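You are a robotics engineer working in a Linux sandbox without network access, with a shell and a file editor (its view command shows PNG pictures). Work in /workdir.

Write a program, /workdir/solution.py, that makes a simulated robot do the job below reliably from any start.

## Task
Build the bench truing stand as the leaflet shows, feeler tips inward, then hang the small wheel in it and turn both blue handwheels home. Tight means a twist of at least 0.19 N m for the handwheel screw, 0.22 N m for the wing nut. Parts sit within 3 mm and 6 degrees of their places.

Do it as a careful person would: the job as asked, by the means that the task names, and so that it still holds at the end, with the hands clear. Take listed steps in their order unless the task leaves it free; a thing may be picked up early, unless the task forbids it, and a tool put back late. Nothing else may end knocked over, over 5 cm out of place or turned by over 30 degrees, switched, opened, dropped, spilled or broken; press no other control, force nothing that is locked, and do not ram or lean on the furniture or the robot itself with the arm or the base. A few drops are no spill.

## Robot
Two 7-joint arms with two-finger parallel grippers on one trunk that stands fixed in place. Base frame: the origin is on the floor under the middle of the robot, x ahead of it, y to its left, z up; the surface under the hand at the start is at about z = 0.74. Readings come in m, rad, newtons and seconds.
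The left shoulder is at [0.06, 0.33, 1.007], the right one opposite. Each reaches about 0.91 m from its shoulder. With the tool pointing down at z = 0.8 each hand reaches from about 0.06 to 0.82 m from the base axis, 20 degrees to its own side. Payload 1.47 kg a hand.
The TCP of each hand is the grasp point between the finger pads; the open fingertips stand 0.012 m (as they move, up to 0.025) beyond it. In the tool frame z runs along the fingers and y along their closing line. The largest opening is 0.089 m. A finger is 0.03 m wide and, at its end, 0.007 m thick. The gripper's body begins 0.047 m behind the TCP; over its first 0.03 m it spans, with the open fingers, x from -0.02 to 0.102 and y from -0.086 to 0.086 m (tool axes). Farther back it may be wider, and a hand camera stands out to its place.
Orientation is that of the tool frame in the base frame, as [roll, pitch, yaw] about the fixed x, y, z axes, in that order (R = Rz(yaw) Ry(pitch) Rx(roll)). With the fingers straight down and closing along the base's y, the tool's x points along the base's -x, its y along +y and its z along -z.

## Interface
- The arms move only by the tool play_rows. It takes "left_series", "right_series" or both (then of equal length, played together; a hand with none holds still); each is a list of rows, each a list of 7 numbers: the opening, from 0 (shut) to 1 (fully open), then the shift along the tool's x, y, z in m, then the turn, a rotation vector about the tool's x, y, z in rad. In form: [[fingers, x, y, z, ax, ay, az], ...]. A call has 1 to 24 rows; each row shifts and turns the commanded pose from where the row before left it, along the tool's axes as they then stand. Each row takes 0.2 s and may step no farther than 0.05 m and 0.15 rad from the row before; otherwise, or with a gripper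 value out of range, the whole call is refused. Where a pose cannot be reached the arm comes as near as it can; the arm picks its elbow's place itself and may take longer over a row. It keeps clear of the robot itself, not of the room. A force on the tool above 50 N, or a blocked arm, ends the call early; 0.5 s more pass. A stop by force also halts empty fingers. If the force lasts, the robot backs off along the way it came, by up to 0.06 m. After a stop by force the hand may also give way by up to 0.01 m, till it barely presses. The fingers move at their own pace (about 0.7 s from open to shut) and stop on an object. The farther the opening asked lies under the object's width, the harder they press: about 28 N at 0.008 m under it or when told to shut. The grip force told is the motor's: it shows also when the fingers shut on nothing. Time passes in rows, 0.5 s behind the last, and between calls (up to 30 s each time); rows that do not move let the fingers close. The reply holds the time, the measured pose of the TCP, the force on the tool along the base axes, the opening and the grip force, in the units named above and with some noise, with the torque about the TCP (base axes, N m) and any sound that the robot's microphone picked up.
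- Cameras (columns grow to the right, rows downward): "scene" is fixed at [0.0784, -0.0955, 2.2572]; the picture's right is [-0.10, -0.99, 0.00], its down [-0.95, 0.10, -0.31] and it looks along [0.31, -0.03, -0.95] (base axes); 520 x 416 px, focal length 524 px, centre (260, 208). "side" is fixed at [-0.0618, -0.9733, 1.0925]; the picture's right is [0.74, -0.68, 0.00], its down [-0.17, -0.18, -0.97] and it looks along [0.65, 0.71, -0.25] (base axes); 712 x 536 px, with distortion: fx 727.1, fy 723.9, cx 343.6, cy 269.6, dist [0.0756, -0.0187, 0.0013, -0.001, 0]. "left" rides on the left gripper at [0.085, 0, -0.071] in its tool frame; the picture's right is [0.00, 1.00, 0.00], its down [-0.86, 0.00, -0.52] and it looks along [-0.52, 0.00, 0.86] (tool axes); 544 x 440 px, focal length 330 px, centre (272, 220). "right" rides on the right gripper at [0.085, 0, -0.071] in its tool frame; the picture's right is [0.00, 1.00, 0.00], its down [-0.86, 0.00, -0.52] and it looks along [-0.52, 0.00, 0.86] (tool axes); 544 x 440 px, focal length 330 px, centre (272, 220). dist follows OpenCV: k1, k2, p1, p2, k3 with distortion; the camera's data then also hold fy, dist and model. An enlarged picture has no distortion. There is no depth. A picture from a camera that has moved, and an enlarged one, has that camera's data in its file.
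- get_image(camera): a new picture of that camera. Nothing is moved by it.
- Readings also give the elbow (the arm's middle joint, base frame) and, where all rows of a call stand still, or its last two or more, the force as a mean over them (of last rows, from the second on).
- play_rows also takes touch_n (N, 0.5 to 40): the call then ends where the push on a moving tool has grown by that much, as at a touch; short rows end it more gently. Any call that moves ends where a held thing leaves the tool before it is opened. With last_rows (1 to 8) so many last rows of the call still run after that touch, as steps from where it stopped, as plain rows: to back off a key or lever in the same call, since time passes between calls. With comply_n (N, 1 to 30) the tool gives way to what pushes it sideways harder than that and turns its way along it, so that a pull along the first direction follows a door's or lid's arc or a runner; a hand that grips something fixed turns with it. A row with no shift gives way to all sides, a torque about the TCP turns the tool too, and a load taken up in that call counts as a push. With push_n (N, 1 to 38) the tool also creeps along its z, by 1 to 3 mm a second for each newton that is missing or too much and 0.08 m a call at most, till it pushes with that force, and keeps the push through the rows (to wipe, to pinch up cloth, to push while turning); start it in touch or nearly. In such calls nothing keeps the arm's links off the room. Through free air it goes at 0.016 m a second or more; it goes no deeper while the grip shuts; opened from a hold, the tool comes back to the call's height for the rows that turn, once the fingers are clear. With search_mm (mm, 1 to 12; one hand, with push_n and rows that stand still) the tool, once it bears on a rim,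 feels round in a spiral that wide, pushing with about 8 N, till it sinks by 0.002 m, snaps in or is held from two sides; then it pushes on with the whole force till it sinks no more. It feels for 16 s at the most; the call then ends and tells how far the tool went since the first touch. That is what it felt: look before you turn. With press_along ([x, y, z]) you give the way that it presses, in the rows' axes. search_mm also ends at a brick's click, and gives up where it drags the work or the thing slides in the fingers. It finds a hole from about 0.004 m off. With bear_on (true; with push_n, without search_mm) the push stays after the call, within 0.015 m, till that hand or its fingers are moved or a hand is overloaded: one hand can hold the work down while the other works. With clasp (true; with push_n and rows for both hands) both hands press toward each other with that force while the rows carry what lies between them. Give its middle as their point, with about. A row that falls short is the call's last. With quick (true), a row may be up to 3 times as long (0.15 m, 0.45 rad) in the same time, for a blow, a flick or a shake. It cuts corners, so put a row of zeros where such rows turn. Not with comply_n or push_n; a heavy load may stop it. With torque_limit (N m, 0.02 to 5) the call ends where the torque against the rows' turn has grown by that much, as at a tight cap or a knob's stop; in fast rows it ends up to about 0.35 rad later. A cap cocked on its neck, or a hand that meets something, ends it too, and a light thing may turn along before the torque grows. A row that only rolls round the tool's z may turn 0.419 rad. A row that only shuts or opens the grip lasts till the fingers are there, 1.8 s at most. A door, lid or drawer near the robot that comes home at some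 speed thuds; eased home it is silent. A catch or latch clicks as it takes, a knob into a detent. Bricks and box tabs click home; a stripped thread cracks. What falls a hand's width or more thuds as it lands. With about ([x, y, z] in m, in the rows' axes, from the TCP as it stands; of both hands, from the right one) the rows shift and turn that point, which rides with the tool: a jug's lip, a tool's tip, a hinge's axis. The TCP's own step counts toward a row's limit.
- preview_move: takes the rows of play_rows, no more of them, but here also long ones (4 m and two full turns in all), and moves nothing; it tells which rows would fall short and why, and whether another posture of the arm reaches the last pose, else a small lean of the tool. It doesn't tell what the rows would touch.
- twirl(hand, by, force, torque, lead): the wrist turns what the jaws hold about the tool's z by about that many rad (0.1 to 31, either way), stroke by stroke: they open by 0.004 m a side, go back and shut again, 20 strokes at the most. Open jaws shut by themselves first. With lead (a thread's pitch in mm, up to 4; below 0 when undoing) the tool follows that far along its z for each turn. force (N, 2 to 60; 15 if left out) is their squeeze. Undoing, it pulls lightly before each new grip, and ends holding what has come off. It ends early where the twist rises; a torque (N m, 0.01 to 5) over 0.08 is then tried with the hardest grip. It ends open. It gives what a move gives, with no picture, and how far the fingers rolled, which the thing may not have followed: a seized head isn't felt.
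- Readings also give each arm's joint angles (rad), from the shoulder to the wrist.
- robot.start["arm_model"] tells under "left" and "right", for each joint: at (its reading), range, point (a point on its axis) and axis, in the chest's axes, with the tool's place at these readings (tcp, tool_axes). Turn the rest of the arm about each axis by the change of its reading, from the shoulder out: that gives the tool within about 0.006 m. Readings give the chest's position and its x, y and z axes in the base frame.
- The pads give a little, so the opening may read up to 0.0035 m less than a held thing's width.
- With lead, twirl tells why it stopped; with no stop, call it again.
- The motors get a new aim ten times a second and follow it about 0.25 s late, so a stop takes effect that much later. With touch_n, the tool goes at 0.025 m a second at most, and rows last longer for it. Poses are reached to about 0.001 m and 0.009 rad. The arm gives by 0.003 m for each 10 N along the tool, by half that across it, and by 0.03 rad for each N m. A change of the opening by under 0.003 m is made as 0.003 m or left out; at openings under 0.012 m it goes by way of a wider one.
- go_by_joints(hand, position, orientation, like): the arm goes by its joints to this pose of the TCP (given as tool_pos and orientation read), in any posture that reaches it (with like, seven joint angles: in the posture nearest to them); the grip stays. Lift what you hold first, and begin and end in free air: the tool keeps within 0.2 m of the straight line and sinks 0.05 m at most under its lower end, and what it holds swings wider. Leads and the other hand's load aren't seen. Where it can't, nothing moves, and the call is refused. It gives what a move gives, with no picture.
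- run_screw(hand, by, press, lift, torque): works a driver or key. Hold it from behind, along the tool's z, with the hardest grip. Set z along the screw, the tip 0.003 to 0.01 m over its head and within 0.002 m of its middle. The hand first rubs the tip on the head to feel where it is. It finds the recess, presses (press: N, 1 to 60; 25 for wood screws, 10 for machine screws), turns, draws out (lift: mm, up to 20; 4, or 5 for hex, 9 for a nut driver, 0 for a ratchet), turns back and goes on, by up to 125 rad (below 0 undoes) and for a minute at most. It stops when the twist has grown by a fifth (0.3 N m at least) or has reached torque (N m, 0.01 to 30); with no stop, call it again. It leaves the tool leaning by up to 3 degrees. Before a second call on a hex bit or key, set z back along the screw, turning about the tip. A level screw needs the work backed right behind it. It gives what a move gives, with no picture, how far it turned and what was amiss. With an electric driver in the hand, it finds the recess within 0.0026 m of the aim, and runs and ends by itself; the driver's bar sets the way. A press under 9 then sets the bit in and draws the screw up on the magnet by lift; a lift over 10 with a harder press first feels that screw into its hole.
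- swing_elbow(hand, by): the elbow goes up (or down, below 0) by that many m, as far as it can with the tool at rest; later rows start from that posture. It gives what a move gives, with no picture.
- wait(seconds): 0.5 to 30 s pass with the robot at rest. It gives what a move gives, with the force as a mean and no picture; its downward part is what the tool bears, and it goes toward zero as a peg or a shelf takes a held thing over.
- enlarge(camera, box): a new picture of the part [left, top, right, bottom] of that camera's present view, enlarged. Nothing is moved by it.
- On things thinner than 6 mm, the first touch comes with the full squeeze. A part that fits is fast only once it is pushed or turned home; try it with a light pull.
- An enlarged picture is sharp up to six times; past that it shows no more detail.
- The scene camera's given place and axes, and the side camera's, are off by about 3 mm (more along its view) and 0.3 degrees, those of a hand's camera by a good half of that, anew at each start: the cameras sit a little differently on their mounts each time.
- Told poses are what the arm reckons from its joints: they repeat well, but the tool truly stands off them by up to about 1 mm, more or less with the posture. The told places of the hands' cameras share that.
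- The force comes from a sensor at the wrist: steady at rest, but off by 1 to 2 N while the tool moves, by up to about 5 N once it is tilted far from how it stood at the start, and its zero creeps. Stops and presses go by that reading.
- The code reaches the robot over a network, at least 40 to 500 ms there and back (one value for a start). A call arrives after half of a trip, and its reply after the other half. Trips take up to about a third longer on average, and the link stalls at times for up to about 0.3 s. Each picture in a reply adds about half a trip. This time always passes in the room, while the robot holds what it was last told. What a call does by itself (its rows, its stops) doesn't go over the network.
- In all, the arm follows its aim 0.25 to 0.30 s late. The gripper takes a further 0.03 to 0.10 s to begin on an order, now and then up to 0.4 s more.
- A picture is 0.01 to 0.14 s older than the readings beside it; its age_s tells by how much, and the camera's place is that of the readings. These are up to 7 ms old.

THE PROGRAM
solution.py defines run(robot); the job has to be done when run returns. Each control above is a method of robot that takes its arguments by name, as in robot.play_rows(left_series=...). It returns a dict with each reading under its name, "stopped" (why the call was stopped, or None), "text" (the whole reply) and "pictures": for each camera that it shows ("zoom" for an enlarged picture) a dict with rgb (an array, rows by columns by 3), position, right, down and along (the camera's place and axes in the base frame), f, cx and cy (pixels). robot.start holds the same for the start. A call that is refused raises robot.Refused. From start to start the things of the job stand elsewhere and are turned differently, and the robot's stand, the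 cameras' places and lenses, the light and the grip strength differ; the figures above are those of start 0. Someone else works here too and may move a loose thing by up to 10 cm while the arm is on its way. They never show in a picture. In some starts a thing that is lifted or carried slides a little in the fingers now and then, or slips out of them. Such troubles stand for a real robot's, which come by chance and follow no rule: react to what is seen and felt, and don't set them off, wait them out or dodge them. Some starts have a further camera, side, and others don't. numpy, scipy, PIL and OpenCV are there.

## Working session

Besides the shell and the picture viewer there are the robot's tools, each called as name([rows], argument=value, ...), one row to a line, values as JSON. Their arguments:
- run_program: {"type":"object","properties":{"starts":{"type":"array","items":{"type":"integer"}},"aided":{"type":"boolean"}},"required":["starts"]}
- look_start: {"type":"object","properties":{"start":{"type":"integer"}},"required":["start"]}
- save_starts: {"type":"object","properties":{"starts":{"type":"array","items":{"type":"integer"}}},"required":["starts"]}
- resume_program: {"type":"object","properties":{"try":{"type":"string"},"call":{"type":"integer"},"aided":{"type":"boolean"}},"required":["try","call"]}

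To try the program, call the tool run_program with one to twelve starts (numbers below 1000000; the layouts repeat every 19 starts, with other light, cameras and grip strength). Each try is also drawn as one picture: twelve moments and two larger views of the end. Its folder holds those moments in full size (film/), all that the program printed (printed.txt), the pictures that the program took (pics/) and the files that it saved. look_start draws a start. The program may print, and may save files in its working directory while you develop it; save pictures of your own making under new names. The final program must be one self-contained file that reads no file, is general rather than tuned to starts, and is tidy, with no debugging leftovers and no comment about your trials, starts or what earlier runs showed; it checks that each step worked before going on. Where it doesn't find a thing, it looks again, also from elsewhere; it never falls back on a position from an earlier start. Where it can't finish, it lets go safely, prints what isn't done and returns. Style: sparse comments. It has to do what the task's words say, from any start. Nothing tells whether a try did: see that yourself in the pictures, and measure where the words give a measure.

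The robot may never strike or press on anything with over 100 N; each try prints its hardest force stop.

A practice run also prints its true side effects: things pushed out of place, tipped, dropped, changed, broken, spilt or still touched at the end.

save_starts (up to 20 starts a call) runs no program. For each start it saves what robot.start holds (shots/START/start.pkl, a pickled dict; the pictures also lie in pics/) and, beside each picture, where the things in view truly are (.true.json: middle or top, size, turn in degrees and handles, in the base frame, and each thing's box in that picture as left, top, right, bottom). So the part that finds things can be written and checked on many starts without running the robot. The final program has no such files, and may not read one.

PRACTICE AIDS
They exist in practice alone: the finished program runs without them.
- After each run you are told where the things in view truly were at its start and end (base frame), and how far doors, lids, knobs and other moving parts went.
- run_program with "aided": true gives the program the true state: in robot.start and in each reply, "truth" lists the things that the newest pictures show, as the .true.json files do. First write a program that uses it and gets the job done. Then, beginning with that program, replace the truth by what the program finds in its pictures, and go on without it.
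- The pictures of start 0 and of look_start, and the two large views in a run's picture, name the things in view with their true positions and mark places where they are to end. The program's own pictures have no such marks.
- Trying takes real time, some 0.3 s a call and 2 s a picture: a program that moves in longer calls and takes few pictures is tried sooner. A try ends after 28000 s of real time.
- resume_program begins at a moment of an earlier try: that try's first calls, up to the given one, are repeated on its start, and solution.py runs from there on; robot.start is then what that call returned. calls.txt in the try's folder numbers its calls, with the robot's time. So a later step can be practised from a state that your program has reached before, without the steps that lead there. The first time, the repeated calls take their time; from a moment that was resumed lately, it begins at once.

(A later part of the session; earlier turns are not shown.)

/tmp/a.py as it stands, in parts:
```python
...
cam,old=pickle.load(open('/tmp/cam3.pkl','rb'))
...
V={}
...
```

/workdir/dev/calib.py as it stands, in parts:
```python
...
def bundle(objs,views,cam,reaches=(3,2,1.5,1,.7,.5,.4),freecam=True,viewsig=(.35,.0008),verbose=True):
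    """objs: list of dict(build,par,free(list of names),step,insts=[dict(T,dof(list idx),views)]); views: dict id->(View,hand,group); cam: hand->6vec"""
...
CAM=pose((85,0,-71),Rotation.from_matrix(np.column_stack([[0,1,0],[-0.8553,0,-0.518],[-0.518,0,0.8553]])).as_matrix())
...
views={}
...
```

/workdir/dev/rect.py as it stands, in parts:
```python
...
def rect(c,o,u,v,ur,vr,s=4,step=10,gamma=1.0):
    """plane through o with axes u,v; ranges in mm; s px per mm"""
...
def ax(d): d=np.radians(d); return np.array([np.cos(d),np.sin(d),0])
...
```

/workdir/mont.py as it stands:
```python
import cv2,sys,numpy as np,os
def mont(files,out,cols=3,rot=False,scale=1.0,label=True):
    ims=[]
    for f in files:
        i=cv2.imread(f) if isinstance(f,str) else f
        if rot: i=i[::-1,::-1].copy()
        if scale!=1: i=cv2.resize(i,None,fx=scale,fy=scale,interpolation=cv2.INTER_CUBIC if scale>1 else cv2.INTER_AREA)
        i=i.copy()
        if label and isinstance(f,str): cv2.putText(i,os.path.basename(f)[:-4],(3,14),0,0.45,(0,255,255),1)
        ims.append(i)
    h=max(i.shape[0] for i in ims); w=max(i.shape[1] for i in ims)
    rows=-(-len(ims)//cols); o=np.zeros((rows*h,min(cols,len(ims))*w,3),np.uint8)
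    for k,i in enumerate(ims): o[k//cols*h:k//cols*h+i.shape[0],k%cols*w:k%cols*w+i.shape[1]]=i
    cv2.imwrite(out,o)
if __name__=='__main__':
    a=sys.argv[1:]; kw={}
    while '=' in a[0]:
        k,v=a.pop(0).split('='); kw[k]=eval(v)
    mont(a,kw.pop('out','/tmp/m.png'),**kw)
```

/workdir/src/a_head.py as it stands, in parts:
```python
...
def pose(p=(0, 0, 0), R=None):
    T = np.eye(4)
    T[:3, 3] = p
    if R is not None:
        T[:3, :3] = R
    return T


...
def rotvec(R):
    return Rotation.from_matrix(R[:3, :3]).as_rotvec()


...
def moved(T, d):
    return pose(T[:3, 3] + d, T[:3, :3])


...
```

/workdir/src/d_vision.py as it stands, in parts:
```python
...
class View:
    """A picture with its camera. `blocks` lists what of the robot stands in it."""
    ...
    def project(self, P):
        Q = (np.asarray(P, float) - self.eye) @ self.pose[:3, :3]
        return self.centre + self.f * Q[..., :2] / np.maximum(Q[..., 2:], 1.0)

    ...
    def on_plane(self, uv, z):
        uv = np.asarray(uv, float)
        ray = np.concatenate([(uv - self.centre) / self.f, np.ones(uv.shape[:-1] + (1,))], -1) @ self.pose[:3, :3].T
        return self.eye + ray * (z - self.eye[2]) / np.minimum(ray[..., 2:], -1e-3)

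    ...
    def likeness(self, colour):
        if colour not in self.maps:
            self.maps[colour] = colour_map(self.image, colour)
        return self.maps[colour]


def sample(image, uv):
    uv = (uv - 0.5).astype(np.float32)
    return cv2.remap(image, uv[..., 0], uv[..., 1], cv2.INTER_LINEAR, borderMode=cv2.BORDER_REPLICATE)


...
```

View /tmp/m.png

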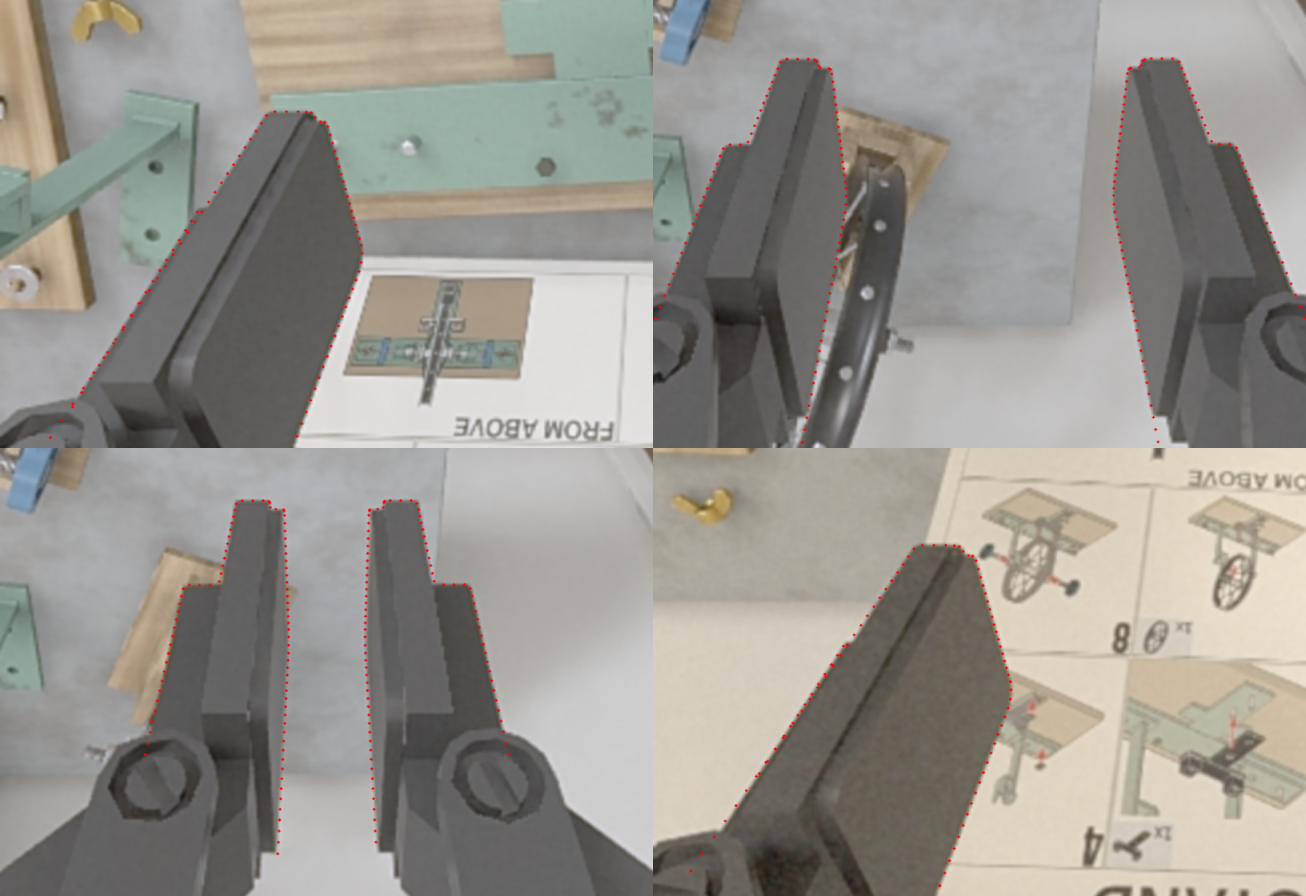

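```bash
cd /workdir; cat >> /tmp/a.py <<'E'
def toolT(d,h): return pose(1000*np.array(d[h+'_tool_pos']),Rotation.from_euler('xyz',d[h+'_orientation']).as_matrix())
def six(E): return np.r_[E[:3,3],np.degrees(rotvec(E))]
for k in (0,1,4,5,8,11,13,17,19,25,28,30,37,39,42,45):
    v,h,g=views[k]; print(k,h,six(inv(CAM)@inv(toolT(v.rd,h))@v.told), six(inv(toolT(v.rd,h))@v.told)[:3])
R=[];Q=[]
for s in range(1,19):
    d=pickle.load(open(f'shots/{s}/start.pkl','rb'))
    for h in('left','right'):
        v=V[h+str(s)][0]; E=inv(CAM)@inv(toolT(d,h))@v.told; R.append(np.r_[six(E),cam[h+str(s)][:3]]); Q.append(six(inv(toolT(d,h))@v.told)[:3])
R=np.array(R); print(R.mean(0),R.std(0)); print(np.corrcoef(R.T)[6:,:6]); print(np.mean(Q,0),np.std(Q,0))
E
python3 /tmp/a.py | tail -23
```

```text
[ 0.11 -0.   -0.01  0.   -0.    0.01] [0.79 0.79 1.47 0.04 0.04 0.08]
{'pw': np.float64(14.6), 'pt': np.float64(2.24), 'pe': np.float64(1.57), 'pl': 46.0, 'pc': np.float64(1.91), 'c': np.float64(2.25), 'w': np.float64(15.26), 't0': np.float64(6.88), 't1': np.float64(8.47), 'e': np.float64(0.03), 'l': 47.0, 'rw': np.float64(7.09), 'rt': np.float64(14.05), 'rt1': np.float64(14.27), 're': np.float64(11.36), 'y0': 0.0}
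0 left [ 0.29 -0.97  0.88  0.08  0.09 -0.08] [ 85.38   0.29 -69.75]
1 left [ 0.66 -0.95  0.43  0.02 -0.04 -0.02] [ 85.59   0.66 -70.14]
4 left [-0.36 -1.43  0.57  0.07  0.1  -0.04] [ 85.93  -0.36 -69.78]
5 left [-0.41 -1.22  0.52  0.07  0.02 -0.03] [ 85.77  -0.41 -69.92]
8 left [-0.52 -1.36  0.44  0.05  0.08 -0.04] [ 85.93  -0.52 -69.92]
11 left [ 0.24 -1.18  0.95 -0.03  0.09 -0.06] [ 85.52   0.24 -69.57]
13 left [ 0.65 -1.31  0.16 -0.03  0.01  0.02] [ 86.03   0.65 -70.18]
17 left [ 0.2  -1.29  0.35 -0.02  0.03 -0.06] [ 85.93   0.2  -70.03]
19 left [ 0.35 -1.1   0.67 -0.05  0.03  0.  ] [ 85.59   0.35 -69.86]
25 right [-0.66 -0.01  0.73 -0.05  0.01 -0.1 ] [ 84.63  -0.66 -70.37]
28 right [-0.76 -0.13  1.11  0.01  0.05 -0.08] [ 84.53  -0.76 -69.99]
30 right [-0.56  0.37  0.92  0.04  0.02  0.  ] [ 84.21  -0.56 -70.4 ]
37 right [-0.92  0.15  0.84  0.04  0.03 -0.02] [ 84.44  -0.92 -70.36]
39 right [-0.61 -1.18  0.4   0.05  0.01 -0.08] [ 85.8   -0.61 -70.05]
42 right [-0.82 -0.85  0.28  0.09  0.01 -0.02] [ 85.58  -0.82 -70.32]
45 right [ 0.35 -1.12  0.02  0.13 -0.06 -0.09] [ 85.95   0.35 -70.4 ]
[-0.02 -0.6   0.85  0.06  0.    0.01  0.1   0.03 -0.03] [0.53 0.43 0.3  0.06 0.06 0.06 0.81 0.79 1.49]
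[[-0.23 -0.01  0.   -0.05 -0.13 -0.24]
 [ 0.28  0.02  0.23 -0.19 -0.06 -0.29]
 [ 0.05  0.12  0.03 -0.11 -0.08 -0.18]]
[ 85.07  -0.02 -69.96] [0.48 0.53 0.21]
```

```bash
cd /workdir; cat > /tmp/b.py <<'E'
exec(open('/workdir/dev/calib.py').read()); exec(open('/workdir/dev/models0.py').read())
def toolT(d,h): return pose(1000*np.array(d[h+'_tool_pos']),Rotation.from_euler('xyz',d[h+'_orientation']).as_matrix())
CAM1=moved(CAM,(0,0,1))
for mode in ('cam','tool'):
  for hand in ('left','right'):
    cam,objs=pickle.load(open('/tmp/cam3.pkl','rb')); objs=objs[:-1]; cam={hand:cam[hand]}
    V={k:v for k,v in views.items() if k<100 and v[1]==hand}
    if mode=='tool':
        for v,h,g in V.values(): v.told=toolT(v.rd,h)@CAM1
    for o in objs:
        o['free']=[]
        for i in o['insts']: i['views']=[k for k in i['views'] if k in V]
    gd=bundle(objs,V,cam,reaches=(1.5,1.5,1,.7,.5,.4),verbose=0,viewsig=(.7,.001))
    A=np.array([np.r_[g[:3],np.degrees(g[3:])] for g in gd.values()]); np.set_printoptions(precision=2,suppress=True)
    print(mode,hand,cam[hand][:3],np.degrees(cam[hand][3:]),'res',A.std(0),[o['insts'][j]['T'][:3,3] for o,j in ((objs[0],0),(objs[4],0),(objs[7],0))])
E
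python3 /tmp/b.py
```

```text
cam left [ 0.56 -1.12 -0.93] [ 0.02 -0.06  0.06] res [0.15 0.14 0.29 0.02 0.02 0.01] [array([ 550.16, -121.56,  740.  ]), array([ 606.83, -466.56,  757.63]), array([718.99, 303.67, 858.14])]
cam right [0.67 0.24 0.72] [-0.08 -0.02 -0.05] res [0.41 0.43 0.55 0.03 0.01 0.04] [array([ 551.97, -121.69,  740.  ]), array([ 606.68, -466.47,  758.1 ]), array([719.75, 303.08, 857.63])]
tool left [ 0.46 -1.2  -0.68] [ 0.05 -0.04  0.02] res [0.23 0.19 0.35 0.01 0.04 0.02] [array([ 550.77, -122.25,  740.  ]), array([ 606.83, -466.56,  757.63]), array([719.72, 303.11, 858.15])]
tool right [0.66 0.21 0.68] [-0.04  0.01 -0.1 ] res [0.38 0.41 0.6  0.02 0.02 0.03] [array([ 551.17, -120.98,  740.  ]), array([ 605.82, -465.78,  758.08]), array([719.75, 303.08, 857.63])]
```

```bash
cd /workdir; cat > /tmp/a.py <<'E'
import sys; sys.path.insert(0,'/workdir/dev')
from rect import *
ims=[]
for s in (0,1,4,6,10,16):
    d=pickle.load(open(f'shots/{s}/start.pkl','rb'))
    ims.append(rect(d['pictures']['scene'],[0,0,.74],ax(-90),ax(0),(-750,800),(150,1000),s=.6,step=50))
mont(ims,'/tmp/m.png',cols=2)
E
python3 /tmp/a.py
```

```text
(no output)
```

View /tmp/m.png

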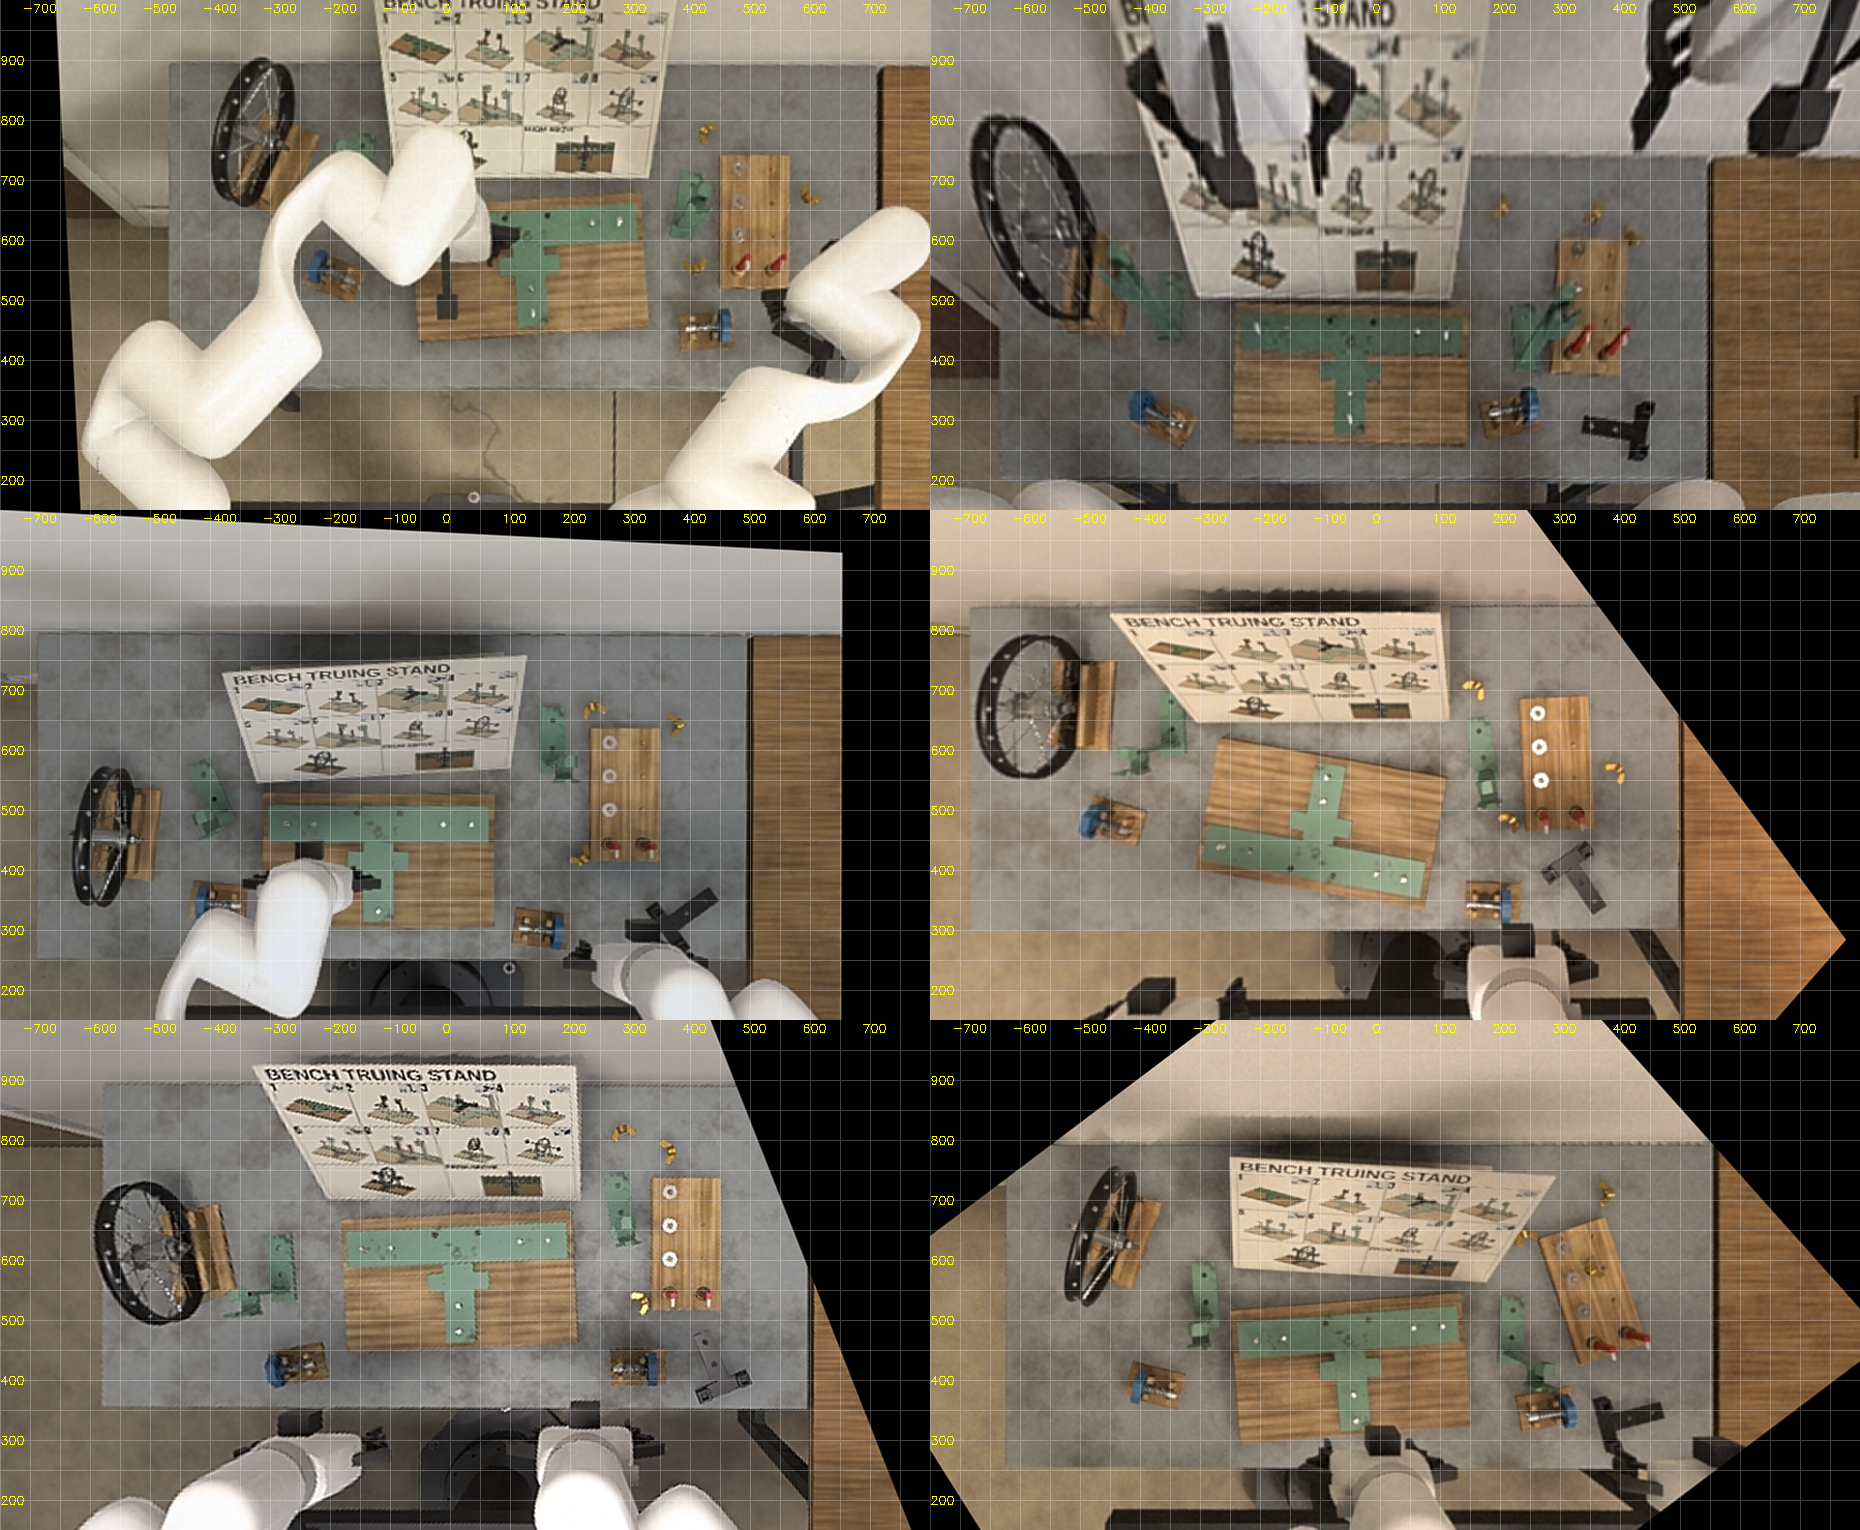

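```bash
cd /workdir; cat > /tmp/b.py <<'E'
exec(open('/workdir/dev/calib.py').read())
np.set_printoptions(precision=2,suppress=True,linewidth=170)
for z,p in ((2,1),(3,1),(9,8),(12,11),(26,25),(31,30),(32,30),(35,34),(47,45),(14,13)):
    a,b=views[z][0],views[p][0]
    uv=np.stack(np.meshgrid(np.arange(10,534,4.),np.arange(10,430,4.)),-1)
    q=b.project(a.on_plane(uv,740))
    print(z,p,sample(a.image,uv).mean((0,1))/sample(b.image,q).mean((0,1)))
for k in (0,1,4,8,11,13,19,25,28,30,34,37,42,45):
    v=views[k][0]; print(k,v.image.mean((0,1)),v.image[380:400,100:120].mean((0,1)))
def white_of(rgb):
    p=cv2.blur(rgb.astype(np.float32),(5,5))[::4,::4].reshape(-1,3); r,g,b=np.log(p+6).T
    p=p[(p.max(1)>55)&(p.max(1)<235)&(abs(g-(r+b)/2)<.07)&(b-r<.35)]
    t=np.log(p[:,0]/p[:,2]); return np.median(p[t<np.percentile(t,45)],0)/128
ims=[]
for s in range(19):
    d=pickle.load(open(f'shots/{s}/start.pkl','rb'))
    w={h:white_of(d['pictures'][h]['rgb']) for h in('left','right','scene')}; print(s,*w.values())
    v=View(d['pictures']['right'],white=w['right'])
    o=np.zeros_like(v.image)
    for c,col in dict(steel=(90,90,90),wood=(60,110,160),green=(0,255,0),red=(0,0,255),blue=(255,0,0),black=(255,0,255),brass=(0,255,255)).items():
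        m=v.likeness(c)[...,None]; o=o*(1-m)+m*np.array(col)
    if s in (1,5,6,10,11,16,17,18): ims+=[np.clip(v.image[:,:,::-1],0,255).astype(np.uint8),o.astype(np.uint8)]
mont(ims,'/tmp/m.png',cols=4,scale=.8)
E
python3 /tmp/b.py
```

```text
2 1 [1.3  1.3  1.31]
3 1 [1.13 1.13 1.14]
9 8 [1.09 1.09 1.09]
12 11 [1.05 1.05 1.04]
26 25 [0.89 0.89 0.89]
31 30 [0.9 0.9 0.9]
32 30 [1.01 1.01 1.01]
35 34 [0.95 0.95 0.95]
47 45 [0.98 0.98 0.98]
14 13 [1.08 1.08 1.08]
0 [109.49 106.47  99.27] [34.24 33.22 31.29]
1 [117.12 112.92 102.42] [38.68 37.43 35.08]
4 [129.19 124.03 114.46] [44.46 42.93 40.42]
8 [105.7  103.53  98.54] [39.51 38.44 36.99]
11 [108.64 107.33 105.25] [28.06 26.93 25.07]
13 [113.98 112.92 110.71] [36.87 35.9  34.73]
19 [111.39 106.35 100.43] [35.51 34.17 32.8 ]
25 [124.38 115.54 105.45] [38.01 35.29 31.61]
28 [127.12 121.45 114.06] [43.77 42.21 39.71]
30 [114.81 111.71 104.81] [33.62 32.49 30.12]
34 [116.84 114.23 106.72] [37.26 36.19 33.64]
37 [129.98 129.17 120.06] [48.75 48.   45.27]
42 [117.01 110.7  102.5 ] [46.37 45.48 45.28]
45 [115.23 111.83 104.18] [36.2  34.21 32.55]
0 [1.16 1.14 1.04] [1.05 1.03 0.93] [1.26 1.2  1.07]
1 [0.99 0.95 0.89] [0.97 0.94 0.9 ] [1.38 1.31 1.25]
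2 [1.03 1.   0.93] [1.24 1.16 1.06] [1.04 0.94 0.85]
3 [0.88 0.83 0.72] [0.92 0.91 0.83] [1.13 1.1  1.  ]
4 [1.01 0.99 0.94] [1.11 1.12 1.03] [0.92 0.93 0.91]
5 [0.92 0.91 0.86] [1.13 1.04 0.91] [1.3  1.23 1.12]
6 [0.91 0.9  0.85] [1.06 1.06 0.99] [1.21 1.12 1.01]
7 [0.73 0.72 0.71] [0.91 0.89 0.87] [1.01 1.   0.98]
8 [1.   1.01 1.02] [1.15 1.14 1.13] [1.12 1.09 1.07]
9 [1.24 1.22 1.17] [1.14 1.08 1.01] [1.23 1.18 1.13]
10 [0.97 0.96 0.94] [0.94 0.94 0.93] [1.18 1.15 1.12]
11 [1.09 1.02 0.92] [1.08 0.98 0.89] [1.28 1.16 1.02]
12 [1.01 0.96 0.87] [1.07 1.05 0.97] [1.16 1.11 0.98]
13 [1.07 1.03 0.98] [1.   1.   1.01] [1.02 1.02 1.01]
14 [1.09 1.07 0.99] [0.99 0.94 0.88] [1.39 1.32 1.23]
15 [0.93 0.89 0.8 ] [1.07 1.   0.88] [1.16 1.09 0.98]
16 [1.04 1.03 0.96] [1.06 1.04 0.95] [1.04 0.97 0.87]
17 [0.84 0.8  0.75] [0.94 0.92 0.86] [0.95 0.97 0.94]
18 [0.95 0.95 0.95] [1.1  1.11 1.12] [1.29 1.28 1.27]
```

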